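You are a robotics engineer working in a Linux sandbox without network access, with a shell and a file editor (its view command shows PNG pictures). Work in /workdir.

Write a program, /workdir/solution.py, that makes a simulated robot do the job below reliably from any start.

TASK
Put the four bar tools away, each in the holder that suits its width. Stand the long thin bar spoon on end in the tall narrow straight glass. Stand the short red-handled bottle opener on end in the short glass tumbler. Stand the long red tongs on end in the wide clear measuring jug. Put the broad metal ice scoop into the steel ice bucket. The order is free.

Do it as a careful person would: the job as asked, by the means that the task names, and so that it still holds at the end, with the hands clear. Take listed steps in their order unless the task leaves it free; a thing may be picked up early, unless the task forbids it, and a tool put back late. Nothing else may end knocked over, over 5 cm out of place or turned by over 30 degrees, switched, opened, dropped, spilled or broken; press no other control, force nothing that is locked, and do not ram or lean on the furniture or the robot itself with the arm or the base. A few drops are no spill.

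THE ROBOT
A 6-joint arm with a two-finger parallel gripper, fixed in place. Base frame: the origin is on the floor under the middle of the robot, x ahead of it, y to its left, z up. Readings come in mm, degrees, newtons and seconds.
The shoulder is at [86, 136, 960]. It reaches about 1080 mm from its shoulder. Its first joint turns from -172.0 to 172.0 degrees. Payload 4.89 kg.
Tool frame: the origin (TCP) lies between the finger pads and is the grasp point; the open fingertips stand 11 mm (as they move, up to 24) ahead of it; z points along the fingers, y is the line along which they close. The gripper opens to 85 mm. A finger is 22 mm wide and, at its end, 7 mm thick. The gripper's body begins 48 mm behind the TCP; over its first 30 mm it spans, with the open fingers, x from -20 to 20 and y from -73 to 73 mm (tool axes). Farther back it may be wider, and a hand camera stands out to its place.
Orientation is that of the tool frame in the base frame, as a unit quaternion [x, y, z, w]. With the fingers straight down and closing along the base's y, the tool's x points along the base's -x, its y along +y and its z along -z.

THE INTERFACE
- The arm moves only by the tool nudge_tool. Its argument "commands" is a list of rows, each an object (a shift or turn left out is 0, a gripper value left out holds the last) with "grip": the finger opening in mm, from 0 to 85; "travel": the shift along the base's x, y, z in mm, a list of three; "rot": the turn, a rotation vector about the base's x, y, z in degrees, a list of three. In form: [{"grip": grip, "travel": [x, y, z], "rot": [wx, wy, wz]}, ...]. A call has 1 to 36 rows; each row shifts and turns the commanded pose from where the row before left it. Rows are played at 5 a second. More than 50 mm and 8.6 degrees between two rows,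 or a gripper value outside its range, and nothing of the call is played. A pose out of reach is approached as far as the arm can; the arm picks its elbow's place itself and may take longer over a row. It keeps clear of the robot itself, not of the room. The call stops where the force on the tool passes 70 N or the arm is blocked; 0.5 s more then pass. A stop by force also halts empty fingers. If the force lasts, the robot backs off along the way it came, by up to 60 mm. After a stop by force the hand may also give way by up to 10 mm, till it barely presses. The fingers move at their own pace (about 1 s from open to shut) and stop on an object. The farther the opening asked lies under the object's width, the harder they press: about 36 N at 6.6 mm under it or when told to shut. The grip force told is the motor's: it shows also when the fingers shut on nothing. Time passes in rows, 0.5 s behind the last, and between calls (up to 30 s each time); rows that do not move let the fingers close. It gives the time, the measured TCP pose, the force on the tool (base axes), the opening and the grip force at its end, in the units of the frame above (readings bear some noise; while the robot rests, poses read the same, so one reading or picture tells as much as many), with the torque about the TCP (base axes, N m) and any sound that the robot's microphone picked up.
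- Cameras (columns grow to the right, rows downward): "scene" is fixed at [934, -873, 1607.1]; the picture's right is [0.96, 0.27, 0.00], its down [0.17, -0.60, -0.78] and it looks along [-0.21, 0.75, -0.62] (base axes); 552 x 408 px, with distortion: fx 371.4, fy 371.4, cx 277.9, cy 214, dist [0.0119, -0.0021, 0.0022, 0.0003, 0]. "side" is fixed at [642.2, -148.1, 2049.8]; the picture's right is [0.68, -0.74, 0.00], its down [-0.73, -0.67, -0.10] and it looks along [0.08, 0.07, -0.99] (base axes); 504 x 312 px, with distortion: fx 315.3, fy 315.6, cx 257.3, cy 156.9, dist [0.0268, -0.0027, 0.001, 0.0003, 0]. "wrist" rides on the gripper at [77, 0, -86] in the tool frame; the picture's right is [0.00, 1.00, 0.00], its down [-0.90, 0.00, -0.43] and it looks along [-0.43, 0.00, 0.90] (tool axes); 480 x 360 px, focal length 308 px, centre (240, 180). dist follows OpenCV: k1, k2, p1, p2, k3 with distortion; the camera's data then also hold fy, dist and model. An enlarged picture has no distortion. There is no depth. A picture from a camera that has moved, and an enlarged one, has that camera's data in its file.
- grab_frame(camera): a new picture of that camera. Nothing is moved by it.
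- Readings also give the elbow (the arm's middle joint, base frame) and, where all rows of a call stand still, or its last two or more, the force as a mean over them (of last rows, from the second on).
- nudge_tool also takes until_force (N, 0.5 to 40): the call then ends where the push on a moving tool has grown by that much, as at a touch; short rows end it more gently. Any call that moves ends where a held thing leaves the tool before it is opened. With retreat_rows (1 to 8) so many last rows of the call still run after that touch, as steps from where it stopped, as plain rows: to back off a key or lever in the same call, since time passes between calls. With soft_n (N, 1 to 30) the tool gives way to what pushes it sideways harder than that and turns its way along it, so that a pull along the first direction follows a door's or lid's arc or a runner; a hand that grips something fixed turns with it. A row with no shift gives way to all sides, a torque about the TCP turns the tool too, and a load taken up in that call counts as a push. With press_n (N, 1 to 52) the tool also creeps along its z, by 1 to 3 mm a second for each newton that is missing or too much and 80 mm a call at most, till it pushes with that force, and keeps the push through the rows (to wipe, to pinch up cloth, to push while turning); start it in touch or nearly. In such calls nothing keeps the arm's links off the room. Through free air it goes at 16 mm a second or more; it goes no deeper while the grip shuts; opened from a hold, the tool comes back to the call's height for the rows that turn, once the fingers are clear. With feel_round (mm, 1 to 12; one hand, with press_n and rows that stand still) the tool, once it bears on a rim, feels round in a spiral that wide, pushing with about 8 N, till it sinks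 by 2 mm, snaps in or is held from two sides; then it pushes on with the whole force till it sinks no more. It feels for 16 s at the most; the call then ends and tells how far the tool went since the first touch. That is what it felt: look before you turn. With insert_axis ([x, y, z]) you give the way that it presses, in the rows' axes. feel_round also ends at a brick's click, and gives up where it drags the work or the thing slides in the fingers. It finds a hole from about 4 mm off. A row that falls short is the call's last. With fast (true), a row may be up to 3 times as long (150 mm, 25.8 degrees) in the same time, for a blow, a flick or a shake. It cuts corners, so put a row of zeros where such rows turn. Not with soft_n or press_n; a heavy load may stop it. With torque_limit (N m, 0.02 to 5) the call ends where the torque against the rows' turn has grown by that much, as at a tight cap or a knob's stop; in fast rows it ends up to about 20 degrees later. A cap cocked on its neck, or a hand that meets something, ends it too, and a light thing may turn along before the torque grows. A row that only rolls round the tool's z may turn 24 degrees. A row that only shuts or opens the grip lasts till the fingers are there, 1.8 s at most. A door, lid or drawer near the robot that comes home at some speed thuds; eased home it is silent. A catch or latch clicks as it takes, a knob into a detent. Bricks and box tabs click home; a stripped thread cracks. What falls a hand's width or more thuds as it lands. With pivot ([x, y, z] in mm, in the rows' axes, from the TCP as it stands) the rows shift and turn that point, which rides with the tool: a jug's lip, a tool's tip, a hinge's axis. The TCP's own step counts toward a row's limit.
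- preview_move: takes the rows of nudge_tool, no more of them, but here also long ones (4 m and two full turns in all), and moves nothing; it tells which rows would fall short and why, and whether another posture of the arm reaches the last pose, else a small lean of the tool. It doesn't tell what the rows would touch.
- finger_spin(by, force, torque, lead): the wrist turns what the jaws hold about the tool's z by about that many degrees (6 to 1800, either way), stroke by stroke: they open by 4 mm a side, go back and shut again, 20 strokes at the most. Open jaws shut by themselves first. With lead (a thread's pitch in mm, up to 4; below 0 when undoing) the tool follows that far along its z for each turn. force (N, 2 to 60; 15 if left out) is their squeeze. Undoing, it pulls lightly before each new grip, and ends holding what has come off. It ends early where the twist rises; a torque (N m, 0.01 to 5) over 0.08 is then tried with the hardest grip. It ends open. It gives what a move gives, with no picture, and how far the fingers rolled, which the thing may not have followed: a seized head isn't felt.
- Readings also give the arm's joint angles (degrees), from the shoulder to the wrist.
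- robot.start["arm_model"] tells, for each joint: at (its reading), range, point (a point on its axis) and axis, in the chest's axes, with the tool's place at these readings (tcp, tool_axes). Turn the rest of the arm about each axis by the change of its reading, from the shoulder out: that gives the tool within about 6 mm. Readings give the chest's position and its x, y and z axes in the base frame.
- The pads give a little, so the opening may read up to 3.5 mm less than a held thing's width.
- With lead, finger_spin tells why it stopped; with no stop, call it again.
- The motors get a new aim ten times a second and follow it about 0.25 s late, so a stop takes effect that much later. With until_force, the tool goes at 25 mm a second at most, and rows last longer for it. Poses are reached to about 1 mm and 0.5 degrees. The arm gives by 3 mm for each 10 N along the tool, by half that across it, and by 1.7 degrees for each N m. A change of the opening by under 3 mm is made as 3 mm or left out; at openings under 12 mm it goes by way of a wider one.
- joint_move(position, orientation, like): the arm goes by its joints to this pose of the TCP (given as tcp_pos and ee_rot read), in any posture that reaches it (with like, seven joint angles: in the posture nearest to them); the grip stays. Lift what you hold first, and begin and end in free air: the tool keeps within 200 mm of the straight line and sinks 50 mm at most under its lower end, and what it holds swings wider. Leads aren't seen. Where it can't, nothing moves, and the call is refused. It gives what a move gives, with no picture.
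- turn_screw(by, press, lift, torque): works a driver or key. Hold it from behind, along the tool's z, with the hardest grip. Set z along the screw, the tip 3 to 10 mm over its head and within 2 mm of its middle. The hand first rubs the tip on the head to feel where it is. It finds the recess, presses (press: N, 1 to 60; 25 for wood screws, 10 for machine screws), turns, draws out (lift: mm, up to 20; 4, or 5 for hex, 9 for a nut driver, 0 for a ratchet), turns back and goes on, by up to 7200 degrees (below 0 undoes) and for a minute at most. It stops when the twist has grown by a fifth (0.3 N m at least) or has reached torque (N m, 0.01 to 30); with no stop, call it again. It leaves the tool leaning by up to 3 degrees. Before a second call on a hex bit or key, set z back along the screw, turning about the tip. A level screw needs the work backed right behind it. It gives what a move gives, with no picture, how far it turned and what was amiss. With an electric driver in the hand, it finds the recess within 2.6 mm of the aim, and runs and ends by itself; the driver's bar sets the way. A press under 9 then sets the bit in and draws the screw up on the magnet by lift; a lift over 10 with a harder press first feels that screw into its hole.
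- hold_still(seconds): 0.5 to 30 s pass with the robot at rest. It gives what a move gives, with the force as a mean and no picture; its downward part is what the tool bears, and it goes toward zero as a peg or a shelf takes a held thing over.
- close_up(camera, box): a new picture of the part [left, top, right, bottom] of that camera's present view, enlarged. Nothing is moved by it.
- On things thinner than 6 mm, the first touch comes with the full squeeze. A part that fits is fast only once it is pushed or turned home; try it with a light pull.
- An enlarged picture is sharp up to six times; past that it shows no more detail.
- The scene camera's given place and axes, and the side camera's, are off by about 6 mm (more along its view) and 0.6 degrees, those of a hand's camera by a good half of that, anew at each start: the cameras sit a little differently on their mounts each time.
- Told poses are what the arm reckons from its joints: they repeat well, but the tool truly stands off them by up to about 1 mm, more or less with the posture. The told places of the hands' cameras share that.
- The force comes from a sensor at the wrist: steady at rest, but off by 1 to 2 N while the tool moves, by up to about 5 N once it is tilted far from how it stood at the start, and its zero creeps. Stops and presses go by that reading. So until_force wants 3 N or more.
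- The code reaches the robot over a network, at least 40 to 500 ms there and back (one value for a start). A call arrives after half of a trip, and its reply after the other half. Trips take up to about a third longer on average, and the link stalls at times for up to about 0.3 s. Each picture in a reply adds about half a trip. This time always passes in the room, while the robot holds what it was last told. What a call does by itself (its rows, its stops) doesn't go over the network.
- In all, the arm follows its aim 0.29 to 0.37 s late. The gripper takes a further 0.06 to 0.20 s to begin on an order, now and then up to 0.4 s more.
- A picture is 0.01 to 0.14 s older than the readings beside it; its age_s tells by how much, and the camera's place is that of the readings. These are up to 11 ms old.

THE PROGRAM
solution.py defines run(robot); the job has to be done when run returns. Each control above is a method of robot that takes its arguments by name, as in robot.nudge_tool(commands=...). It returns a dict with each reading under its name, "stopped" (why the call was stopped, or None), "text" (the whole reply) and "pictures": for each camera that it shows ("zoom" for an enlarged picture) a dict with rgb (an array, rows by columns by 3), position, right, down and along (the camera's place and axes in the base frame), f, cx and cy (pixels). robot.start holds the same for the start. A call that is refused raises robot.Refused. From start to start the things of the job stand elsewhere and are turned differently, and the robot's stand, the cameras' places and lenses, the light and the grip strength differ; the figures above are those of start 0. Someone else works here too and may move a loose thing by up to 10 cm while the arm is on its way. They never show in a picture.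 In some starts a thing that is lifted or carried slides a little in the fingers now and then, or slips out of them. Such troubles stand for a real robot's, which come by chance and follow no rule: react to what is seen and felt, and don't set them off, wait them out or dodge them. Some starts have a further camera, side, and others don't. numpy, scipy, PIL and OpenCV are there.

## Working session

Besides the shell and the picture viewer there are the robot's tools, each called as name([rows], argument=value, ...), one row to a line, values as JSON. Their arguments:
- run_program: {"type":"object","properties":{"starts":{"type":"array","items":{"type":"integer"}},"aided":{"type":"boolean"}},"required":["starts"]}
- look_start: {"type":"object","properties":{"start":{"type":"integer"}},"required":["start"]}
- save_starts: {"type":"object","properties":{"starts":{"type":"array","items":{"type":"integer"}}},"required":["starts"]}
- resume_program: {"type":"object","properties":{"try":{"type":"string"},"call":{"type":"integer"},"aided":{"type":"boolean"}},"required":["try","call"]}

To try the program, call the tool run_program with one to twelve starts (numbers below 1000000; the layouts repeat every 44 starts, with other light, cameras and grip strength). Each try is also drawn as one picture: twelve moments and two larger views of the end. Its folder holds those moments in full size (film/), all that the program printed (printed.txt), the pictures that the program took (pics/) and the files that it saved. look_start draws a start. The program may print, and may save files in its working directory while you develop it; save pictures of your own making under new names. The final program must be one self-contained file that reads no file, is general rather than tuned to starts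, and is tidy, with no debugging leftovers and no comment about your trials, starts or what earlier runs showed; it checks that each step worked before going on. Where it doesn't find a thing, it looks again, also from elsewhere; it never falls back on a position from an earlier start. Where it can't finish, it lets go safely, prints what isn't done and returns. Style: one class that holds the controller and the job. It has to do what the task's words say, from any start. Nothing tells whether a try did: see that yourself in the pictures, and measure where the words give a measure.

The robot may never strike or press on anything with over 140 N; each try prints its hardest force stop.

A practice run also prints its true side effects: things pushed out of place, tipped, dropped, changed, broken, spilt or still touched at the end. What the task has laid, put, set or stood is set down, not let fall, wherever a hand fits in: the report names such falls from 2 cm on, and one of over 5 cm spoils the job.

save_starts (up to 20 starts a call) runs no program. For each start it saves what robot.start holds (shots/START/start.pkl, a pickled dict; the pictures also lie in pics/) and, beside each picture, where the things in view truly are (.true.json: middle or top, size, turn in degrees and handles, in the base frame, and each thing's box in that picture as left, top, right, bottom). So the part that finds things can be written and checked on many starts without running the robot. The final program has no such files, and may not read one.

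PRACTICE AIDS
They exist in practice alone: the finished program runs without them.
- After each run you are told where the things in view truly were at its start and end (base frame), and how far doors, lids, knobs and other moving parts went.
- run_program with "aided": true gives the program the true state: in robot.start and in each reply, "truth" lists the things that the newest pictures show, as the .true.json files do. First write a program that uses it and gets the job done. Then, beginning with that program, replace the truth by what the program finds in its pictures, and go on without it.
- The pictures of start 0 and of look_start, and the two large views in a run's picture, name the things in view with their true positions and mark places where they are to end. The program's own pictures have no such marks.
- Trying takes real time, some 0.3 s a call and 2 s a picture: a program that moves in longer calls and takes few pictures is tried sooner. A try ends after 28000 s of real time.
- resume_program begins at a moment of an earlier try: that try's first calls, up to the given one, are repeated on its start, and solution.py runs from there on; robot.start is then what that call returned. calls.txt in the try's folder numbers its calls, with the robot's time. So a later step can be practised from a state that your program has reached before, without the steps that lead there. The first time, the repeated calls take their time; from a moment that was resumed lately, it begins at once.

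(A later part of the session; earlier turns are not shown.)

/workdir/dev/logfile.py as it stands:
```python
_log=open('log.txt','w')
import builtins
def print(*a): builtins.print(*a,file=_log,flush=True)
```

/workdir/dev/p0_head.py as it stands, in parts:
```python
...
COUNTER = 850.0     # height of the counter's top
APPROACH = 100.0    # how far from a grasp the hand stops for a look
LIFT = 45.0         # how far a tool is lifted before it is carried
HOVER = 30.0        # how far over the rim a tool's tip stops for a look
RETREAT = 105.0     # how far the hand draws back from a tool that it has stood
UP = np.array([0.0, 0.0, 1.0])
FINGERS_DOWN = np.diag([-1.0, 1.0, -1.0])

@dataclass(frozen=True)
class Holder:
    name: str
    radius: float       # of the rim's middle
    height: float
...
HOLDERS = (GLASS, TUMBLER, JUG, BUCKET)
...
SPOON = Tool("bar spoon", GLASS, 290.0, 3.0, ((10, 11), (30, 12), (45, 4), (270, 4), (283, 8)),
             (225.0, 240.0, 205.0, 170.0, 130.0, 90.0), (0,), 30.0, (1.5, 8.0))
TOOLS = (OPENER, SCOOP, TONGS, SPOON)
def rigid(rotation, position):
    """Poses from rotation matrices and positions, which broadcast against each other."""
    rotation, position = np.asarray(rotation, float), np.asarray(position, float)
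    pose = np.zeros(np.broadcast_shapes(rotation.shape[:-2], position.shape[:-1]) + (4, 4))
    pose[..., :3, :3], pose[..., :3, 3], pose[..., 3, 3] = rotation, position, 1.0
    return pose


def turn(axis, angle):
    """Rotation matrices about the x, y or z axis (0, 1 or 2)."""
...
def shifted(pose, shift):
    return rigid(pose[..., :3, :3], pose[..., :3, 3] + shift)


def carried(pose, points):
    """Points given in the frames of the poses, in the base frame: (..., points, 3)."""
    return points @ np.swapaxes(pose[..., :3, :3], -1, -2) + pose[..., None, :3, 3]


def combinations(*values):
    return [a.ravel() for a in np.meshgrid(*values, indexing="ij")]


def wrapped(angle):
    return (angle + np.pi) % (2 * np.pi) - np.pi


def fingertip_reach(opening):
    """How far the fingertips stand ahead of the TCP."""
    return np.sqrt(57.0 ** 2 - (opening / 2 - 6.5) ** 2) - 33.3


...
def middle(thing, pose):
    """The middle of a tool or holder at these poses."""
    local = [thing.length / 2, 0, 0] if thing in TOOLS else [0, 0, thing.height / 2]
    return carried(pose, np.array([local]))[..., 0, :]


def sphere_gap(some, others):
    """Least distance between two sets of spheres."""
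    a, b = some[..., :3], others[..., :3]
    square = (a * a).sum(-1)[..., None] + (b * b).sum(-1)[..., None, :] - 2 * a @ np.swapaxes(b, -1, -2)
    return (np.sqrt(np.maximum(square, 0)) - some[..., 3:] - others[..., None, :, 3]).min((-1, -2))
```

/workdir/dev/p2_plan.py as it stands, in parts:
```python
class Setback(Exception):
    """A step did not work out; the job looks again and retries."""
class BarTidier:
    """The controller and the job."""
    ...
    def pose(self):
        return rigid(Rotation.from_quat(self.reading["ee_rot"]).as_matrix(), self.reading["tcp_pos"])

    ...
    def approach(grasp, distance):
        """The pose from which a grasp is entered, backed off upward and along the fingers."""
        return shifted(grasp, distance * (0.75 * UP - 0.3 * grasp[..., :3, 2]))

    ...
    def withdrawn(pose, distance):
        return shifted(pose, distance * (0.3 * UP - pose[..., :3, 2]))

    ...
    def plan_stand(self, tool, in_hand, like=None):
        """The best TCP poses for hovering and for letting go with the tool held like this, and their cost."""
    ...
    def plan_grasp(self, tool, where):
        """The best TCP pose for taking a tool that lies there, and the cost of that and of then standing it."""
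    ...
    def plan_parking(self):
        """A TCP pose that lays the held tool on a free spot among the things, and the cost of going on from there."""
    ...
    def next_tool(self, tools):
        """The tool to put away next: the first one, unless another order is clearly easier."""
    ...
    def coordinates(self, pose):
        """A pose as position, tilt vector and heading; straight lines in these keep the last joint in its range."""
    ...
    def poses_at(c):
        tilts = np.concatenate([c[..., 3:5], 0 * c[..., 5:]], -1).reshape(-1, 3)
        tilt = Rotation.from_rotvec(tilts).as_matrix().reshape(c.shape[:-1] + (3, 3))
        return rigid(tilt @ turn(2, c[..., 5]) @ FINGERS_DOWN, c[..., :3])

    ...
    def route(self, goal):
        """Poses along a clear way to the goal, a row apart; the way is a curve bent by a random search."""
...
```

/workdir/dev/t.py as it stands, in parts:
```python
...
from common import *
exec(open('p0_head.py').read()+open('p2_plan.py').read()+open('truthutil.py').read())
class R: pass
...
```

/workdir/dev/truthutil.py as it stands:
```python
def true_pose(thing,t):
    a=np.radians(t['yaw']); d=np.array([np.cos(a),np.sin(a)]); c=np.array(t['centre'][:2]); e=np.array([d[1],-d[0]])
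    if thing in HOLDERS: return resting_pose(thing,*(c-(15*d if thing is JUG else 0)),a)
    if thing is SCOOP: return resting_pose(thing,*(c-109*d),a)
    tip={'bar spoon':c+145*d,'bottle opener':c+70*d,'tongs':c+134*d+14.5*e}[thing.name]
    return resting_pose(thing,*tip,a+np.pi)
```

```bash
cd /workdir/dev; python3 - <<'E'
s=open('p0_head.py').read()
s=s.replace('''

@dataclass(frozen=True)
class Holder''','''# Rows of places from which the hand camera surveys the counter: reach, height, outward tilt and bearings in degrees.
SURVEY = ((470, 1340, -14, (35, 5, -25, -55)), (560, 1350, 6, (-60, -36, -12, 12, 36)),
          (700, 1350, 26, (26, 8, -10, -28, -46)))


@dataclass(frozen=True)
class Holder''',1)
s=s.replace('''def sphere_gap''','''def apart(thing, pose, other):
    """How far the ends of a tool, or the axis of a holder, lie apart in two poses."""
    ends = np.array([[0.0, 0, 0], [thing.length if thing in TOOLS else 0, 0, 0]])
    return np.linalg.norm(carried(pose, ends) - carried(other, ends), axis=-1).max(-1)


def sphere_gap''')
open('p0_head.py','w').write(s)
E
cat > p3_move.py <<'E'

    # ---------------------------------------------------------------- moving

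    def nudge(self, rows, **options):
        """Plays rows; returns why they stopped early, or None. A tool that leaves the fingers is a setback."""
        self.reading = self.robot.nudge_tool(commands=rows, **options)
        if self.held and self.reading["grip_width"] < self.held.held[0]:
            tool, self.held = self.held, None
            raise Setback(f"the {tool.name} slipped out of the fingers")
        return self.reading["stopped"]

    def follow(self, poses, **options):
        """Goes through poses that lie a row apart; returns why the arm stopped early, or None."""
        for first in range(0, len(poses), 36):
            way = np.concatenate([[self.pose], poses[first:first + 36]])
            turns = Rotation.from_matrix(way[1:, :3, :3] @ np.swapaxes(way[:-1, :3, :3], 1, 2))
            rows = [{"travel": shift.tolist(), "rot": rot.tolist()}
                    for shift, rot in zip(np.diff(way[:, :3, 3], axis=0), turns.as_rotvec(degrees=True))]
            stopped = self.nudge(rows, **options)
            if stopped:
                return stopped
        return None

    def slide(self, goal, step=25.0, **options):
        """Goes straight to a nearby pose."""
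        start, end = self.coordinates(self.pose), self.coordinates(goal)
        count = int(max(np.linalg.norm((end - start)[:3]) / step, np.linalg.norm((end - start)[3:]) / 0.1)) + 1
        return self.follow(self.poses_at(np.linspace(start, end, count + 1)[1:]), **options)

    def travel(self, goal):
        stopped = self.follow(self.route(goal))
        if stopped or np.linalg.norm(self.pose[:3, 3] - goal[:3, 3]) > 6:
            raise Setback(f"the arm did not arrive ({stopped})")

    def set_opening(self, opening):
        self.nudge([{"grip": float(opening)}, {}, {}])
        self.opening = opening
E
cat > p4_job.py <<'E'

    # ---------------------------------------------------------------- the job

    def land(self, tool, grasp):
        """Lowers the open fingers round a tool until they feel the counter; False if they meet something else."""
        if self.slide(self.approach(grasp, 8), 5.0, until_force=5.0):
            return False
        self.slide(shifted(grasp, -10 * UP), 1.0, until_force=4.0)
        growth = (fingertip_reach(20) - fingertip_reach(tool.opening)) * -grasp[2, 2]
        if self.pose[2, 3] - grasp[2, 3] + growth > 3:
            return False
        if tool is not SPOON:
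            self.slide(shifted(self.pose, (growth + 3) * UP))
        return True

    def pick(self, tool):
        self.set_opening(tool.opening)
        for _ in range(4):
            planned = self.where[tool]
            grasp, _ = self.plan_grasp(tool, planned)
            if grasp is None:
                raise Setback(f"there is no room to take the {tool.name}")
            self.travel(self.approach(grasp, APPROACH))
            self.aim_at(tool)
            if apart(tool, planned, self.where[tool]) < 20:
                if self.land(tool, self.where[tool] @ np.linalg.inv(planned) @ grasp) and self.lies_between_fingers(tool):
                    break
                self.slide(self.approach(self.pose, APPROACH), 10.0)
                self.aim_at(tool)
        else:
            raise Setback(f"the {tool.name} is not where the fingers come down")
        self.set_opening(0.0)
        self.opening = self.reading["grip_width"]
        if not tool.held[0] <= self.opening <= tool.held[1]:
            self.set_opening(tool.opening)
            raise Setback(f"the fingers missed the {tool.name}")
        where = self.where.pop(tool)
        self.held, self.in_hand, self.taken_from = tool, np.linalg.inv(self.pose) @ where, middle(tool, where)
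        self.slide(shifted(self.pose, LIFT * UP), 10.0)

    def lay_down(self, hand):
        """Lays the held tool on the counter with the TCP at about this pose."""
        tool = self.held
        self.travel(shifted(hand, LIFT * UP))
        self.slide(shifted(hand, -15 * UP), 2.0, until_force=3.0)
        self.slide(shifted(self.pose, (fingertip_reach(20) - fingertip_reach(tool.opening)) * 0.3 * UP))
        self.held, self.where[tool] = None, hand @ self.in_hand
        self.set_opening(tool.opening)
        self.slide(self.approach(self.pose, APPROACH), 10.0)

    def lower(self, hover):
        """Lowers the held tool into its holder, stage by stage, with a look before each; True when it rests there."""
        tool, holder = self.held, self.held.holder
        top = holder.height + HOVER
        levels = (top, holder.height - 20, holder.floor + 14, holder.floor - 16)
        for level, lower_level in zip(levels, levels[1:]):
            holder_was = self.where[holder]
            self.watch_held_tool()
            hover, final, cost = self.plan_stand(tool, self.in_hand, hover)
            if cost == np.inf or apart(holder, holder_was, self.where[holder]) > 15:
                return False
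            here, there = (final + (hover - final) * (z - holder.floor) / (top - holder.floor) for z in (level, lower_level))
            last = lower_level < holder.floor
            if np.linalg.norm(here[:2, 3] - self.pose[:2, 3]) > 2 and self.slide(here, 5.0, until_force=5.0):
                return False
            if self.slide(there, 1.5 if last else 5.0, until_force=3.0 if last else 4.0):
                return self.pose[2, 3] - final[2, 3] < 18
        return False

    def stand(self):
        tool = self.held
        hover = None
        for _ in range(4):
            hover, _, cost = self.plan_stand(tool, self.in_hand, hover)
            if cost == np.inf:
                break
            self.travel(hover)
            if self.lower(hover):
                self.held = None
                self.stood.add(tool)
                self.set_opening(tool.opening)
                self.slide(self.withdrawn(self.pose, RETREAT), 10.0)
                if not self.stands_in_holder(tool):
                    raise Setback(f"the {tool.name} is not seen in the {tool.holder.name}")
                return
            self.slide(shifted(self.pose, max(hover[2, 3] - self.pose[2, 3], 0) * UP), 10.0)
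        raise Setback(f"the {tool.name} does not go into the {tool.holder.name}")

    def put_away(self, tool):
        """Takes a tool and stands it; where the grasp at hand does not suit that, the tool is first laid afresh."""
        for regrasps_left in (2, 1, 0):
            self.pick(tool)
            cost = self.plan_stand(tool, self.in_hand)[2]
            parking, onward = self.plan_parking() if regrasps_left and cost > 45 else (None, np.inf)
            if onward + 10 >= cost:
                return self.stand()
            self.lay_down(parking)

    def get_clear(self):
        """After a setback: lays down what is held, and takes the hand off the counter and the things."""
        if self.held:
            parking, _ = self.plan_parking()
            self.lay_down(parking)
        self.set_opening(max(self.opening, 30.0))
        self.slide(shifted(self.pose, max(COUNTER + 120 - self.pose[2, 3], 0) * UP), 10.0)

    def run(self):
        for _ in range(8):
            try:
                self.survey()
                ready = [tool for tool in TOOLS if tool in self.where and tool.holder in self.where]
                if len(self.stood) == len(TOOLS):
                    break
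                while ready:
                    tool = self.next_tool(ready)
                    self.put_away(tool)
                    ready.remove(tool)
            except Setback as setback:
                print(f"Setback: {setback}.")
                self.get_clear()
        for tool in TOOLS:
            if tool not in self.stood:
                print(f"Not done: the {tool.name} is not in the {tool.holder.name}.")
E
cat > p5_aided.py <<'E'

import pickle
class Aided(BarTidier):
    def nudge(self, rows, **options):
        try: return BarTidier.nudge(self, rows, **options)
        finally: self.log(f"{len(rows)}r {options.get('until_force','')}")
    def log(self,tag):
        r=self.reading; T={t['name']:t for t in r['truth']}; s=''
        if not hasattr(self,'last'): self.last={t['name']:t for t in self.robot.start['truth']}; self.data=open('data.pkl','wb')
        for n,t in T.items():
            if n in self.last and not (self.held and self.held.name==n) and 'handle' not in n:
                d=np.array(t['centre'])-self.last[n]['centre']
                if np.linalg.norm(d)>2.5: s+=f" MOVED {n} {d} to {t['centre']} yaw {self.last[n].get('yaw')}->{t.get('yaw')} tilt {t.get('tilt')}"
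            self.last[n]=t
        if self.held and self.held.name in T:
            t=T[self.held.name]; inv=np.linalg.inv(self.pose@self.in_hand)
            c,h=carried(inv,np.array([t['centre'],t['handles'][0]]))
            s+=f" | c {np.round(c)} h {np.round(h)} tilt {t['tilt']}"
        print(f"{r['t']:.1f} {tag} p{np.round(r['tcp_pos'])} F{r['contact_force']} g{r['grip_width']} {(r['stopped'] or '')[:40]}{s}")
    def shot(self,camera,around=None):
        if camera not in self.robot.start['pictures']: return None
        if around is None: r=self.robot.grab_frame(camera=camera); p=r['pictures'][camera]
        else:
            c=self.robot.start['pictures'][camera]; v=around-c['position']; z=v@c['along']
            uv=np.c_[c['cx']+c['f']*(v@c['right'])/z,c['cy']+c['f']*(v@c['down'])/z]; size=np.array(c['rgb'].shape[1::-1])
            box=np.r_[np.clip(uv.min(0),0,size-40),np.clip(uv.max(0),40,size)]
            r=self.robot.close_up(camera=camera,box=[int(b) for b in box]); p=r['pictures']['zoom']
        self.reading=dict(self.reading,truth=r['truth']); self.log('look '+camera)
        return dict(p,rgb=cv2.imencode('.png',p['rgb'])[1],camera=camera,pose=self.pose,opening=self.reading['grip_width'])
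    def keep(self,tag,tool,shots):
        pickle.dump(dict(tag=tag,tool=tool and tool.name,shots=[s for s in shots if s],truth=dict(self.last),in_hand=self.in_hand,
            nominal=getattr(self,'nominal',None),held=self.held and self.held.name,stood=[t.name for t in self.stood],where={k.name:v for k,v in self.where.items()},t=self.reading['t']),self.data); self.data.flush()
    def box(self,points,margin):
        return (np.asarray(points)[:,None]+np.array(combinations((-1,1),(-1,1),(-.2,.2))).T*margin).reshape(-1,3)
    def survey(self):
        self.set_opening(85.0); shots=[]
        for reach,height,tilt,bearings in SURVEY:
            for b in np.radians(bearings):
                self.travel(rigid(turn(2,b)@turn(1,-np.radians(tilt))@FINGERS_DOWN,[self.base[0]+reach*np.cos(b),self.base[1]+reach*np.sin(b),height]))
                shots.append(self.shot('wrist'))
                if len(shots)==1:
                    area=np.array(combinations((350,1080),(-750,520),(850,1000))).T
                    fixed=[self.shot('scene',area),self.shot('side',area)]
        self.keep('survey',None,shots+fixed)
        self.where={h:true_pose(h,self.last[h.name]) for h in HOLDERS}
        for t in TOOLS:
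            T=self.last[t.name]; inside=np.linalg.norm(np.array(T['centre'][:2])-self.where[t.holder][:2,3])<t.holder.radius and T['centre'][2]>905
            if inside: self.stood.add(t)
            else:
                self.stood.discard(t)
                if 845<T['centre'][2]<900: self.where[t]=true_pose(t,T)
                print('LYING',T)
    def aim_at(self,tool):
        self.keep('pre',tool,[self.shot('wrist'),self.shot('scene',self.box([middle(tool,self.where[tool])],230))])
        self.where[tool]=true_pose(tool,self.last[tool.name])
    def lies_between_fingers(self,tool):
        self.keep('landed',tool,[self.shot('wrist'),self.shot('scene',self.box([middle(tool,self.where[tool])],230))])
        self.nominal=np.linalg.inv(self.pose)@self.where[tool]; G=np.linalg.inv(self.nominal)
        print('==',tool.name,'u',G[0,3].round(),'z',G[2,3].round(1),'a',np.degrees(np.arcsin(-G[0,2])).round(),'U' if G[0,0]<0 else 'L')
        t=self.last[tool.name]; self.ref=carried(np.linalg.inv(self.pose),np.array([t['centre'],t['handles'][0]]))
        return apart(tool,self.where[tool],true_pose(tool,t))<8
    def watch_held_tool(self):
        tool=self.held; h=tool.holder
        pts=np.r_[self.box([self.where[h][:3,3],self.where[h][:3,3]+h.height*UP],h.radius+105),self.box(carried(self.pose@self.in_hand,np.array([[0,0,0],[tool.length,0,0]])),40)]
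        self.keep('held',tool,[self.shot('wrist'),self.shot('side',pts),self.shot('scene',pts)])
        self.where[h]=true_pose(h,self.last[h.name])
        t=self.last[tool.name]; now=carried(np.linalg.inv(self.pose),np.array([t['centre'],t['handles'][0]]))
        a0,a1=(np.arctan2((p[1]-p[0])[0],(p[1]-p[0])[2]) for p in (self.ref,now)); R=turn(1,wrapped(a1-a0))
        d=now.mean(0)-R@self.ref.mean(0); d[1]=0
        print('   in hand: pitch',np.degrees(wrapped(a1-a0)).round(1),'shift',d.round())
        self.in_hand=rigid(R,d)@self.nominal
    def stands_in_holder(self,tool):
        h=tool.holder
        self.keep('after',tool,[self.shot('wrist'),self.shot('scene',self.box([self.where[h][:3,3],self.where[h][:3,3]+(h.floor+tool.length)*UP],h.radius+105))])
        T=self.last[tool.name]
        return np.linalg.norm(np.array(T['centre'][:2])-self.where[h][:2,3])<h.radius and T['centre'][2]>905

def run(robot):
    Aided(robot).run()
E
cat > build_aided.sh <<'E'
cd /workdir/dev; cat p0_head.py logfile.py truthutil.py p2_plan.py p3_move.py p4_job.py p5_aided.py > ../solution.py
E
sh build_aided.sh; python3 -c "import sys; sys.path.insert(0,'/workdir'); import os; os.chdir('/tmp'); import solution"; cat ev.py short.sh
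```

```text
import sys,re,glob,numpy as np
for f in sys.argv[1:]:
    L=open(f+'/log.txt').read().splitlines(); prev=None; tool=None
    for i,l in enumerate(L):
        if l.startswith('=='): tool=l; prev=None
        if 'SETBACK' in l or 'LOST' in l: print(f,tool,l[:150])
        m=re.search(r'g([\d.]+) .*\| c \[(.*?)\] h \[(.*?)\] tilt (.*)',l)
        if m and ' 2r ' not in l:
            v=np.array((m[2]+' '+m[3]).split(),float)
            if prev is not None and np.abs(v-prev).max()>2.5: print(f,tool[:30],tool[-1],l[:12],'g',m[1],prev,'->',v)
            prev=v
        if 'MOVED' in l and 'look' not in l or ('MOVED' in l and '==' not in ''.join(L[max(0,i-1):i])) :
            for mm in re.findall(r'MOVED (.*?) \[(.*?)\] to',l):
                if tool is None or mm[0] not in tool: print(f,l[:50],'MOVED',mm)
sed -e 's/: the force on the tool changed by as much as was asked; the commanded pose now lies on the row.s line, as far along as the tool got//' -e "s/{'until_force': \(.\).0}/UF\1/" "$@"
```

run_program(starts=[10,23], aided=true)

```text
start 10: the program ran to its end; ended at 350 s after 234 calls; force stops 0; side effects: none; picture: runs/008_start10/film.png
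truly, at the start (base frame, mm): bar spoon middle [643.0, -214.0, 854.0], turned -107.0 degrees; tall glass middle [766.0, -345.0, 925.0], turned 94.0 degrees; bottle opener middle [635.0, 88.0, 862.0], turned 70.0 degrees; tumbler middle [887.0, -270.0, 896.0], turned 86.0 degrees; tongs middle [788.0, 222.0, 865.0], turned -105.0 degrees; measuring jug middle [1059.0, 249.0, 922.0], turned 1.0 degrees; ice scoop middle [560.0, 406.0, 871.0], turned 16.0 degrees; ice bucket middle [857.0, 475.0, 945.0], turned -173.0 degrees
truly, at the end (base frame, mm): bar spoon middle [779.0, -368.0, 999.0], turned 120.0 degrees; tall glass middle [766.0, -345.0, 925.0], turned 94.0 degrees; bottle opener middle [894.0, -275.0, 923.0], turned 132.0 degrees; tumbler middle [887.0, -270.0, 896.0], turned 86.0 degrees; tongs middle [1004.0, 230.0, 987.0], turned 3.0 degrees; measuring jug middle [1058.0, 249.0, 922.0], turned 1.0 degrees; ice scoop middle [820.0, 468.0, 952.0], turned -173.0 degrees; ice bucket middle [857.0, 475.0, 945.0], turned -173.0 degrees
truly, parts that move: ice bucket handle turns from 93 (shut) to -93 (open) degrees: 93 at the start, 93 to 93 on the way, 93 at the end; lime cordial pump slides from 0 (shut) to 18 (open) mm: -0 at the start, -0 to -0 on the way, -0 at the end; sugar syrup pump slides from 0 (shut) to 18 (open) mm: -0 at the start, -0 to -0 on the way, -0 at the end; gantry curacao push bar slides from 0 (shut) to 12 (open) mm: -0 at the start, -0 to -0 on the way, -0 at the end; gantry gin push bar slides from 0 (shut) to 12 (open) mm: -0 at the start, -0 to -0 on the way, -0 at the end; gantry whisky push bar slides from 0 (shut) to 12 (open) mm: -0 at the start, -0 to -0 on the way, -0 at the end

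start 23: the program ran to its end; ended at 315 s after 189 calls; force stops 0; side effects: none; picture: runs/008_start23/film.png
truly, at the start (base frame, mm): bar spoon middle [755.0, -185.0, 854.0], turned 90.0 degrees; tall glass middle [914.0, -368.0, 925.0], turned 15.0 degrees; bottle opener middle [614.0, -140.0, 862.0], turned -22.0 degrees; tumbler middle [665.0, -252.0, 896.0], turned 19.0 degrees; tongs middle [507.0, 64.0, 865.0], turned -140.0 degrees; measuring jug middle [934.0, 126.0, 922.0], turned 36.0 degrees; ice scoop middle [497.0, 311.0, 871.0], turned 120.0 degrees; ice bucket middle [811.0, 404.0, 945.0], turned 83.0 degrees
truly, at the end (base frame, mm): bar spoon middle [888.0, -369.0, 1000.0], turned -3.0 degrees; tall glass middle [914.0, -368.0, 925.0], turned 15.0 degrees; bottle opener middle [660.0, -258.0, 923.0], turned 45.0 degrees; tumbler middle [665.0, -252.0, 896.0], turned 19.0 degrees; tongs middle [883.0, 110.0, 987.0], turned -4.0 degrees; measuring jug middle [934.0, 126.0, 922.0], turned 36.0 degrees; ice scoop middle [775.0, 408.0, 951.0], turned 167.0 degrees; ice bucket middle [810.0, 404.0, 945.0], turned 83.0 degrees
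truly, parts that move: ice bucket handle turns from 93 (shut) to -93 (open) degrees: 93 at the start, 93 to 93 on the way, 93 at the end; bar power switch turns from 0 (shut) to 90 (open) degrees: 90 at the start, 90 to 90 on the way, 90 at the end; sugar syrup pump slides from 0 (shut) to 18 (open) mm: -0 at the start, -0 to -0 on the way, -0 at the end; lime cordial pump slides from 0 (shut) to 18 (open) mm: -0 at the start, -0 to -0 on the way, -0 at the end; gantry gin push bar slides from 0 (shut) to 12 (open) mm: -0 at the start, -0 to -0 on the way, -0 at the end; gantry whisky push bar slides from 0 (shut) to 12 (open) mm: -0 at the start, -0 to -0 on the way, -0 at the end; gantry curacao push bar slides from 0 (shut) to 12 (open) mm: -0 at the start, -0 to -0 on the way, -0 at the end
```

run_program(starts=[1,2,3,4,6,7,9,11,12,13,15,18], aided=true)

```text
start 1: the program ran to its end; ended at 253 s after 174 calls; force stops 0; side effects: none; picture: runs/009_start1/film.png
truly, at the start (base frame, mm): bar spoon middle [472.0, -359.0, 854.0], turned 93.0 degrees; tall glass middle [752.0, -441.0, 925.0], turned 127.0 degrees; bottle opener middle [665.0, -249.0, 862.0], turned -129.0 degrees; tumbler middle [889.0, -319.0, 896.0], turned -29.0 degrees; tongs middle [597.0, 40.0, 865.0], turned 53.0 degrees; measuring jug middle [957.0, -93.0, 922.0], turned 104.0 degrees; ice scoop middle [578.0, 289.0, 871.0], turned -74.0 degrees; ice bucket middle [906.0, 343.0, 945.0], turned -126.0 degrees
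truly, at the end (base frame, mm): bar spoon middle [767.0, -463.0, 999.0], turned 122.0 degrees; tall glass middle [752.0, -441.0, 925.0], turned 127.0 degrees; bottle opener middle [894.0, -326.0, 923.0], turned 127.0 degrees; tumbler middle [889.0, -319.0, 896.0], turned -29.0 degrees; tongs middle [923.0, -128.0, 987.0], turned 4.0 degrees; measuring jug middle [957.0, -93.0, 922.0], turned 104.0 degrees; ice scoop middle [870.0, 336.0, 952.0], turned -171.0 degrees; ice bucket middle [906.0, 343.0, 945.0], turned -126.0 degrees
truly, parts that move: ice bucket handle turns from 93 (shut) to -93 (open) degrees: 93 at the start, 93 to 93 on the way, 93 at the end; sugar syrup pump slides from 0 (shut) to 18 (open) mm: -0 at the start, -0 to -0 on the way, -0 at the end; lime cordial pump slides from 0 (shut) to 18 (open) mm: -0 at the start, -0 to -0 on the way, -0 at the end; bar power switch turns from 0 (shut) to 90 (open) degrees: 90 at the start, 90 to 90 on the way, 90 at the end; gantry curacao push bar slides from 0 (shut) to 12 (open) mm: -0 at the start, -0 to -0 on the way, -0 at the end; gantry gin push bar slides from 0 (shut) to 12 (open) mm: -0 at the start, -0 to -0 on the way, -0 at the end; gantry whisky push bar slides from 0 (shut) to 12 (open) mm: -0 at the start, -0 to -0 on the way, -0 at the end

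start 2: the program ran to its end; ended at 318 s after 220 calls; force stops 0; side effects: none; picture: runs/009_start2/film.png
truly, at the start (base frame, mm): bar spoon middle [574.0, -350.0, 854.0], turned -144.0 degrees; tall glass middle [823.0, -313.0, 925.0], turned 90.0 degrees; bottle opener middle [551.0, -35.0, 862.0], turned -35.0 degrees; tumbler middle [922.0, -319.0, 896.0], turned -177.0 degrees; tongs middle [429.0, 265.0, 865.0], turned -60.0 degrees; measuring jug middle [807.0, -50.0, 922.0], turned 138.0 degrees; ice scoop middle [602.0, 324.0, 871.0], turned -85.0 degrees; ice bucket middle [783.0, 393.0, 945.0], turned -1.0 degrees
truly, at the end (base frame, mm): bar spoon middle [838.0, -334.0, 1000.0], turned 128.0 degrees; tall glass middle [823.0, -313.0, 925.0], turned 90.0 degrees; bottle opener middle [929.0, -314.0, 923.0], turned -150.0 degrees; tumbler middle [922.0, -319.0, 896.0], turned -177.0 degrees; tongs middle [781.0, -69.0, 987.0], turned -1.0 degrees; measuring jug middle [807.0, -50.0, 922.0], turned 138.0 degrees; ice scoop middle [774.0, 357.0, 952.0], turned -112.0 degrees; ice bucket middle [783.0, 392.0, 945.0], turned -1.0 degrees
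truly, parts that move: ice bucket handle turns from 93 (shut) to -93 (open) degrees: 93 at the start, 93 to 93 on the way, 93 at the end; lime cordial pump slides from 0 (shut) to 18 (open) mm: -0 at the start, -0 to -0 on the way, -0 at the end; sugar syrup pump slides from 0 (shut) to 18 (open) mm: -0 at the start, -0 to -0 on the way, -0 at the end; gantry curacao push bar slides from 0 (shut) to 12 (open) mm: -0 at the start, -0 to -0 on the way, -0 at the end; gantry gin push bar slides from 0 (shut) to 12 (open) mm: -0 at the start, -0 to -0 on the way, -0 at the end; gantry whisky push bar slides from 0 (shut) to 12 (open) mm: -0 at the start, -0 to -0 on the way, -0 at the end; bar power switch turns from 0 (shut) to 90 (open) degrees: 90 at the start, 90 to 90 on the way, 90 at the end

start 3: the program ran to its end; ended at 295 s after 190 calls; force stops 0; side effects: none; picture: runs/009_start3/film.png
truly, at the start (base frame, mm): bar spoon middle [543.0, -410.0, 854.0], turned 26.0 degrees; tall glass middle [800.0, -407.0, 925.0], turned 148.0 degrees; bottle opener middle [457.0, -77.0, 862.0], turned -12.0 degrees; tumbler middle [972.0, -202.0, 896.0], turned 179.0 degrees; tongs middle [658.0, -143.0, 865.0], turned -92.0 degrees; measuring jug middle [925.0, -43.0, 922.0], turned -54.0 degrees; ice scoop middle [554.0, 252.0, 871.0], turned -80.0 degrees; ice bucket middle [928.0, 246.0, 945.0], turned -49.0 degrees
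truly, at the end (base frame, mm): bar spoon middle [813.0, -429.0, 999.0], turned 120.0 degrees; tall glass middle [800.0, -407.0, 925.0], turned 148.0 degrees; bottle opener middle [959.0, -201.0, 921.0], turned 10.0 degrees; tumbler middle [972.0, -202.0, 896.0], turned 180.0 degrees; tongs middle [875.0, -39.0, 986.0], turned -5.0 degrees; measuring jug middle [925.0, -43.0, 922.0], turned -54.0 degrees; ice scoop middle [891.0, 239.0, 952.0], turned -172.0 degrees; ice bucket middle [928.0, 246.0, 945.0], turned -49.0 degrees
truly, parts that move: ice bucket handle turns from 93 (shut) to -93 (open) degrees: 93 at the start, 93 to 93 on the way, 93 at the end; sugar syrup pump slides from 0 (shut) to 18 (open) mm: -0 at the start, -0 to -0 on the way, -0 at the end; lime cordial pump slides from 0 (shut) to 18 (open) mm: -0 at the start, -0 to -0 on the way, -0 at the end; gantry curacao push bar slides from 0 (shut) to 12 (open) mm: -0 at the start, -0 to -0 on the way, -0 at the end; gantry whisky push bar slides from 0 (shut) to 12 (open) mm: -0 at the start, -0 to -0 on the way, -0 at the end; gantry gin push bar slides from 0 (shut) to 12 (open) mm: -0 at the start, -0 to -0 on the way, -0 at the end

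start 4: the program ran to its end; ended at 295 s after 200 calls; force stops 0; side effects: none; picture: runs/009_start4/film.png
truly, at the start (base frame, mm): bar spoon middle [416.0, -278.0, 854.0], turned 98.0 degrees; tall glass middle [916.0, -288.0, 925.0], turned 54.0 degrees; bottle opener middle [565.0, -252.0, 862.0], turned -155.0 degrees; tumbler middle [615.0, -407.0, 896.0], turned 78.0 degrees; tongs middle [618.0, 17.0, 865.0], turned 44.0 degrees; measuring jug middle [934.0, -27.0, 922.0], turned -118.0 degrees; ice scoop middle [554.0, 265.0, 871.0], turned -173.0 degrees; ice bucket middle [920.0, 396.0, 945.0], turned 79.0 degrees
truly, at the end (base frame, mm): bar spoon middle [891.0, -277.0, 1000.0], turned -20.0 degrees; tall glass middle [916.0, -288.0, 925.0], turned 54.0 degrees; bottle opener middle [608.0, -411.0, 923.0], turned 13.0 degrees; tumbler middle [615.0, -407.0, 896.0], turned 78.0 degrees; tongs middle [903.0, -34.0, 987.0], turned 1.0 degrees; measuring jug middle [934.0, -27.0, 922.0], turned -118.0 degrees; ice scoop middle [885.0, 383.0, 954.0], turned -160.0 degrees; ice bucket middle [920.0, 396.0, 945.0], turned 79.0 degrees
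truly, parts that move: sugar syrup pump slides from 0 (shut) to 18 (open) mm: -0 at the start, -0 to -0 on the way, -0 at the end; bar power switch turns from 0 (shut) to 90 (open) degrees: 90 at the start, 90 to 90 on the way, 90 at the end; lime cordial pump slides from 0 (shut) to 18 (open) mm: -0 at the start, -0 to -0 on the way, -0 at the end; ice bucket handle turns from 93 (shut) to -93 (open) degrees: 93 at the start, 93 to 93 on the way, 93 at the end; gantry gin push bar slides from 0 (shut) to 12 (open) mm: -0 at the start, -0 to -0 on the way, -0 at the end; gantry whisky push bar slides from 0 (shut) to 12 (open) mm: -0 at the start, -0 to -0 on the way, -0 at the end; gantry curacao push bar slides from 0 (shut) to 12 (open) mm: -0 at the start, -0 to -0 on the way, -0 at the end

start 6: the program ran to its end; ended at 619 s after 319 calls; force stops 0; side effects: none; picture: runs/009_start6/film.png
truly, at the start (base frame, mm): bar spoon middle [419.0, -795.0, 854.0], turned 1.0 degrees; tall glass middle [592.0, -598.0, 925.0], turned -105.0 degrees; bottle opener middle [601.0, -471.0, 862.0], turned 44.0 degrees; tumbler middle [450.0, -685.0, 896.0], turned 12.0 degrees; tongs middle [529.0, -300.0, 865.0], turned 15.0 degrees; measuring jug middle [855.0, -377.0, 922.0], turned -18.0 degrees; ice scoop middle [399.0, -89.0, 871.0], turned -139.0 degrees; ice bucket middle [911.0, -21.0, 945.0], turned -51.0 degrees
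truly, at the end (base frame, mm): bar spoon middle [605.0, -620.0, 1000.0], turned 120.0 degrees; tall glass middle [592.0, -598.0, 925.0], turned -105.0 degrees; bottle opener middle [444.0, -692.0, 923.0], turned 32.0 degrees; tumbler middle [450.0, -685.0, 896.0], turned 12.0 degrees; tongs middle [802.0, -392.0, 987.0], turned 2.0 degrees; measuring jug middle [855.0, -377.0, 922.0], turned -18.0 degrees; ice scoop middle [874.0, -30.0, 952.0], turned -172.0 degrees; ice bucket middle [911.0, -21.0, 945.0], turned -51.0 degrees
truly, parts that move: ice bucket handle turns from 93 (shut) to -93 (open) degrees: 93 at the start, 93 to 93 on the way, 93 at the end; gantry gin push bar slides from 0 (shut) to 12 (open) mm: -0 at the start, -0 to -0 on the way, -0 at the end; gantry whisky push bar slides from 0 (shut) to 12 (open) mm: -0 at the start, -0 to -0 on the way, -0 at the end; bar power switch turns from 0 (shut) to 90 (open) degrees: 90 at the start, 90 to 90 on the way, 90 at the end; gantry curacao push bar slides from 0 (shut) to 12 (open) mm: -0 at the start, -0 to -0 on the way, -0 at the end; sugar syrup pump slides from 0 (shut) to 18 (open) mm: -0 at the start, -0 to -0 on the way, -0 at the end; lime cordial pump slides from 0 (shut) to 18 (open) mm: -0 at the start, -0 to -0 on the way, -0 at the end

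start 7: the program ran to its end; ended at 692 s after 448 calls; force stops 0; side effects: none; picture: runs/009_start7/film.png
truly, at the start (base frame, mm): bar spoon middle [532.0, -462.0, 854.0], turned 0.0 degrees; tall glass middle [966.0, -377.0, 925.0], turned -114.0 degrees; bottle opener middle [531.0, -317.0, 862.0], turned -66.0 degrees; tumbler middle [716.0, -364.0, 896.0], turned -92.0 degrees; tongs middle [523.0, -134.0, 863.0], turned -20.0 degrees; measuring jug middle [902.0, -181.0, 922.0], turned -55.0 degrees; ice scoop middle [563.0, 230.0, 871.0], turned -36.0 degrees; ice bucket middle [931.0, 240.0, 945.0], turned 121.0 degrees
truly, at the end (base frame, mm): bar spoon middle [939.0, -378.0, 1007.0], turned 6.0 degrees; tall glass middle [966.0, -377.0, 925.0], turned -114.0 degrees; bottle opener middle [738.0, -366.0, 923.0], turned -165.0 degrees; tumbler middle [730.0, -369.0, 896.0], turned -104.0 degrees; tongs middle [830.0, -338.0, 865.0], turned 107.0 degrees; measuring jug middle [902.0, -181.0, 922.0], turned -55.0 degrees; ice scoop middle [897.0, 231.0, 951.0], turned -171.0 degrees; ice bucket middle [930.0, 240.0, 945.0], turned 121.0 degrees
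truly, parts that move: ice bucket handle turns from 93 (shut) to -93 (open) degrees: 93 at the start, 93 to 93 on the way, 93 at the end; gantry gin push bar slides from 0 (shut) to 12 (open) mm: -0 at the start, -0 to -0 on the way, -0 at the end; gantry whisky push bar slides from 0 (shut) to 12 (open) mm: -0 at the start, -0 to -0 on the way, -0 at the end; gantry curacao push bar slides from 0 (shut) to 12 (open) mm: -0 at the start, -0 to -0 on the way, -0 at the end; bar power switch turns from 0 (shut) to 90 (open) degrees: 90 at the start, 90 to 90 on the way, 90 at the end; lime cordial pump slides from 0 (shut) to 18 (open) mm: -0 at the start, -0 to -0 on the way, -0 at the end; sugar syrup pump slides from 0 (shut) to 18 (open) mm: -0 at the start, -0 to -0 on the way, -0 at the end

start 9: the program ran to its end; ended at 276 s after 174 calls; force stops 0; side effects: none; picture: runs/009_start9/film.png
truly, at the start (base frame, mm): bar spoon middle [759.0, -423.0, 854.0], turned 142.0 degrees; tall glass middle [982.0, -396.0, 925.0], turned -107.0 degrees; bottle opener middle [580.0, -169.0, 862.0], turned 10.0 degrees; tumbler middle [859.0, -175.0, 896.0], turned -77.0 degrees; tongs middle [476.0, 26.0, 865.0], turned 64.0 degrees; measuring jug middle [890.0, 32.0, 922.0], turned -102.0 degrees; ice scoop middle [490.0, 281.0, 871.0], turned -55.0 degrees; ice bucket middle [906.0, 295.0, 945.0], turned -148.0 degrees
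truly, at the end (base frame, mm): bar spoon middle [955.0, -395.0, 1000.0], turned 1.0 degrees; tall glass middle [982.0, -396.0, 925.0], turned -107.0 degrees; bottle opener middle [864.0, -181.0, 923.0], turned 126.0 degrees; tumbler middle [859.0, -175.0, 896.0], turned -77.0 degrees; tongs middle [854.0, 38.0, 986.0], turned -1.0 degrees; measuring jug middle [890.0, 33.0, 922.0], turned -101.0 degrees; ice scoop middle [901.0, 288.0, 934.0], turned -149.0 degrees; ice bucket middle [906.0, 295.0, 945.0], turned -148.0 degrees
truly, parts that move: ice bucket handle turns from 93 (shut) to -93 (open) degrees: 93 at the start, 93 to 93 on the way, 93 at the end; bar power switch turns from 0 (shut) to 90 (open) degrees: 90 at the start, 90 to 90 on the way, 90 at the end; sugar syrup pump slides from 0 (shut) to 18 (open) mm: -0 at the start, -0 to -0 on the way, -0 at the end; lime cordial pump slides from 0 (shut) to 18 (open) mm: -0 at the start, -0 to -0 on the way, -0 at the end; gantry curacao push bar slides from 0 (shut) to 12 (open) mm: -0 at the start, -0 to -0 on the way, -0 at the end; gantry whisky push bar slides from 0 (shut) to 12 (open) mm: -0 at the start, -0 to -0 on the way, -0 at the end; gantry gin push bar slides from 0 (shut) to 12 (open) mm: -0 at the start, -0 to -0 on the way, -0 at the end

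start 11: the program ran to its end; ended at 330 s after 175 calls; force stops 0; side effects: none; picture: runs/009_start11/film.png
truly, at the start (base frame, mm): bar spoon middle [560.0, -328.0, 854.0], turned -9.0 degrees; tall glass middle [746.0, -235.0, 925.0], turned -140.0 degrees; bottle opener middle [725.0, -99.0, 862.0], turned 131.0 degrees; tumbler middle [929.0, -213.0, 896.0], turned 133.0 degrees; tongs middle [453.0, -111.0, 865.0], turned 84.0 degrees; measuring jug middle [938.0, 38.0, 922.0], turned -49.0 degrees; ice scoop middle [514.0, 170.0, 871.0], turned -29.0 degrees; ice bucket middle [829.0, 439.0, 945.0], turned -7.0 degrees
truly, at the end (base frame, mm): bar spoon middle [759.0, -258.0, 999.0], turned 120.0 degrees; tall glass middle [746.0, -235.0, 925.0], turned -140.0 degrees; bottle opener middle [937.0, -216.0, 923.0], turned 161.0 degrees; tumbler middle [929.0, -213.0, 896.0], turned 133.0 degrees; tongs middle [891.0, 29.0, 987.0], turned 1.0 degrees; measuring jug middle [938.0, 38.0, 922.0], turned -49.0 degrees; ice scoop middle [817.0, 404.0, 952.0], turned -112.0 degrees; ice bucket middle [829.0, 438.0, 945.0], turned -7.0 degrees
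truly, parts that move: ice bucket handle turns from 93 (shut) to -93 (open) degrees: 93 at the start, 93 to 93 on the way, 93 at the end; sugar syrup pump slides from 0 (shut) to 18 (open) mm: -0 at the start, -0 to -0 on the way, -0 at the end; lime cordial pump slides from 0 (shut) to 18 (open) mm: -0 at the start, -0 to -0 on the way, -0 at the end; gantry curacao push bar slides from 0 (shut) to 12 (open) mm: -0 at the start, -0 to -0 on the way, -0 at the end; gantry gin push bar slides from 0 (shut) to 12 (open) mm: -0 at the start, -0 to -0 on the way, -0 at the end; gantry whisky push bar slides from 0 (shut) to 12 (open) mm: -0 at the start, -0 to -0 on the way, -0 at the end; bar power switch turns from 0 (shut) to 90 (open) degrees: 90 at the start, 90 to 90 on the way, 90 at the end

start 12: the program ran to its end; ended at 667 s after 453 calls; force stops 0; side effects: tongs on the floor; picture: runs/009_start12/film.png
truly, at the start (base frame, mm): bar spoon middle [681.0, -370.0, 854.0], turned 132.0 degrees; tall glass middle [1013.0, -422.0, 925.0], turned 94.0 degrees; bottle opener middle [529.0, -187.0, 862.0], turned 173.0 degrees; tumbler middle [959.0, -293.0, 896.0], turned -144.0 degrees; tongs middle [600.0, -38.0, 865.0], turned 141.0 degrees; measuring jug middle [846.0, -34.0, 922.0], turned -17.0 degrees; ice scoop middle [572.0, 321.0, 871.0], turned -120.0 degrees; ice bucket middle [968.0, 317.0, 945.0], turned 10.0 degrees
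truly, at the end (base frame, mm): bar spoon middle [987.0, -418.0, 999.0], turned -9.0 degrees; tall glass middle [1013.0, -422.0, 925.0], turned 94.0 degrees; bottle opener middle [947.0, -295.0, 920.0], turned 9.0 degrees; tumbler middle [959.0, -293.0, 896.0], turned -144.0 degrees; tongs middle [416.0, 221.0, 15.0], turned -88.0 degrees; measuring jug middle [812.0, -31.0, 922.0], turned -14.0 degrees; ice scoop middle [931.0, 309.0, 952.0], turned -173.0 degrees; ice bucket middle [968.0, 317.0, 945.0], turned 10.0 degrees
truly, parts that move: ice bucket handle turns from 93 (shut) to -93 (open) degrees: 93 at the start, 93 to 93 on the way, 93 at the end; lime cordial pump slides from 0 (shut) to 18 (open) mm: -0 at the start, -0 to -0 on the way, -0 at the end; sugar syrup pump slides from 0 (shut) to 18 (open) mm: -0 at the start, -0 to -0 on the way, -0 at the end; gantry curacao push bar slides from 0 (shut) to 12 (open) mm: -0 at the start, -0 to -0 on the way, -0 at the end; gantry gin push bar slides from 0 (shut) to 12 (open) mm: -0 at the start, -0 to -0 on the way, -0 at the end; gantry whisky push bar slides from 0 (shut) to 12 (open) mm: -0 at the start, -0 to -0 on the way, -0 at the end

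start 13: the program ran to its end; ended at 318 s after 180 calls; force stops 0; side effects: none; picture: runs/009_start13/film.png
truly, at the start (base frame, mm): bar spoon middle [624.0, -412.0, 854.0], turned 89.0 degrees; tall glass middle [797.0, -350.0, 925.0], turned 82.0 degrees; bottle opener middle [488.0, -174.0, 862.0], turned 19.0 degrees; tumbler middle [903.0, -238.0, 896.0], turned 119.0 degrees; tongs middle [528.0, -16.0, 865.0], turned -172.0 degrees; measuring jug middle [875.0, -74.0, 922.0], turned -22.0 degrees; ice scoop middle [557.0, 374.0, 871.0], turned -136.0 degrees; ice bucket middle [838.0, 323.0, 945.0], turned 141.0 degrees
truly, at the end (base frame, mm): bar spoon middle [811.0, -372.0, 1000.0], turned 122.0 degrees; tall glass middle [797.0, -350.0, 925.0], turned 82.0 degrees; bottle opener middle [891.0, -236.0, 920.0], turned -7.0 degrees; tumbler middle [903.0, -238.0, 896.0], turned 119.0 degrees; tongs middle [823.0, -88.0, 987.0], turned 1.0 degrees; measuring jug middle [875.0, -74.0, 922.0], turned -22.0 degrees; ice scoop middle [866.0, 363.0, 962.0], turned 58.0 degrees; ice bucket middle [838.0, 323.0, 945.0], turned 141.0 degrees
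truly, parts that move: ice bucket handle turns from 93 (shut) to -93 (open) degrees: 93 at the start, 93 to 93 on the way, 93 at the end; bar power switch turns from 0 (shut) to 90 (open) degrees: 90 at the start, 90 to 90 on the way, 90 at the end; sugar syrup pump slides from 0 (shut) to 18 (open) mm: -0 at the start, -0 to -0 on the way, -0 at the end; lime cordial pump slides from 0 (shut) to 18 (open) mm: -0 at the start, -0 to -0 on the way, -0 at the end; gantry curacao push bar slides from 0 (shut) to 12 (open) mm: -0 at the start, -0 to -0 on the way, -0 at the end; gantry whisky push bar slides from 0 (shut) to 12 (open) mm: -0 at the start, -0 to -0 on the way, -0 at the end; gantry gin push bar slides from 0 (shut) to 12 (open) mm: -0 at the start, -0 to -0 on the way, -0 at the end

start 15: the program ran to its end; ended at 325 s after 217 calls; force stops 0; side effects: none; picture: runs/009_start15/film.png
truly, at the start (base frame, mm): bar spoon middle [490.0, -245.0, 854.0], turned 46.0 degrees; tall glass middle [889.0, -300.0, 925.0], turned -114.0 degrees; bottle opener middle [491.0, -11.0, 862.0], turned 104.0 degrees; tumbler middle [961.0, -28.0, 896.0], turned -2.0 degrees; tongs middle [549.0, 134.0, 865.0], turned 8.0 degrees; measuring jug middle [730.0, -42.0, 922.0], turned -145.0 degrees; ice scoop middle [663.0, 287.0, 871.0], turned -162.0 degrees; ice bucket middle [926.0, 354.0, 945.0], turned 135.0 degrees
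truly, at the end (base frame, mm): bar spoon middle [915.0, -298.0, 1000.0], turned -177.0 degrees; tall glass middle [889.0, -300.0, 925.0], turned -114.0 degrees; bottle opener middle [954.0, -38.0, 921.0], turned 44.0 degrees; tumbler middle [961.0, -28.0, 896.0], turned -2.0 degrees; tongs middle [756.0, -74.0, 986.0], turned 126.0 degrees; measuring jug middle [730.0, -42.0, 922.0], turned -145.0 degrees; ice scoop middle [913.0, 320.0, 952.0], turned -117.0 degrees; ice bucket middle [926.0, 354.0, 945.0], turned 135.0 degrees
truly, parts that move: ice bucket handle turns from 93 (shut) to -93 (open) degrees: 93 at the start, 93 to 93 on the way, 93 at the end; bar power switch turns from 0 (shut) to 90 (open) degrees: 90 at the start, 90 to 90 on the way, 90 at the end; gantry curacao push bar slides from 0 (shut) to 12 (open) mm: -0 at the start, -0 to -0 on the way, -0 at the end; sugar syrup pump slides from 0 (shut) to 18 (open) mm: -0 at the start, -0 to -0 on the way, -0 at the end; gantry whisky push bar slides from 0 (shut) to 12 (open) mm: -0 at the start, -0 to -0 on the way, -0 at the end; lime cordial pump slides from 0 (shut) to 18 (open) mm: -0 at the start, -0 to -0 on the way, -0 at the end; gantry gin push bar slides from 0 (shut) to 12 (open) mm: -0 at the start, -0 to -0 on the way, -0 at the end

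start 18: the program ran to its end; ended at 290 s after 190 calls; force stops 0; side effects: none; picture: runs/009_start18/film.png
truly, at the start (base frame, mm): bar spoon middle [564.0, -434.0, 854.0], turned 69.0 degrees; tall glass middle [835.0, -444.0, 925.0], turned 15.0 degrees; bottle opener middle [651.0, -208.0, 862.0], turned 105.0 degrees; tumbler middle [768.0, -265.0, 896.0], turned 173.0 degrees; tongs middle [574.0, 95.0, 865.0], turned 6.0 degrees; measuring jug middle [861.0, -31.0, 922.0], turned -123.0 degrees; ice scoop middle [567.0, 389.0, 871.0], turned 179.0 degrees; ice bucket middle [963.0, 374.0, 945.0], turned 3.0 degrees
truly, at the end (base frame, mm): bar spoon middle [861.0, -444.0, 1000.0], turned -177.0 degrees; tall glass middle [835.0, -444.0, 925.0], turned 15.0 degrees; bottle opener middle [767.0, -274.0, 923.0], turned 65.0 degrees; tumbler middle [768.0, -265.0, 896.0], turned 173.0 degrees; tongs middle [910.0, -6.0, 986.0], turned -152.0 degrees; measuring jug middle [861.0, -31.0, 922.0], turned -123.0 degrees; ice scoop middle [931.0, 367.0, 950.0], turned -173.0 degrees; ice bucket middle [962.0, 374.0, 945.0], turned 3.0 degrees
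truly, parts that move: ice bucket handle turns from 93 (shut) to -93 (open) degrees: 93 at the start, 93 to 93 on the way, 93 at the end; sugar syrup pump slides from 0 (shut) to 18 (open) mm: -0 at the start, -0 to -0 on the way, -0 at the end; lime cordial pump slides from 0 (shut) to 18 (open) mm: -0 at the start, -0 to -0 on the way, -0 at the end; gantry curacao push bar slides from 0 (shut) to 12 (open) mm: -0 at the start, -0 to -0 on the way, -0 at the end; gantry gin push bar slides from 0 (shut) to 12 (open) mm: -0 at the start, -0 to -0 on the way, -0 at the end; gantry whisky push bar slides from 0 (shut) to 12 (open) mm: -0 at the start, -0 to -0 on the way, -0 at the end
```

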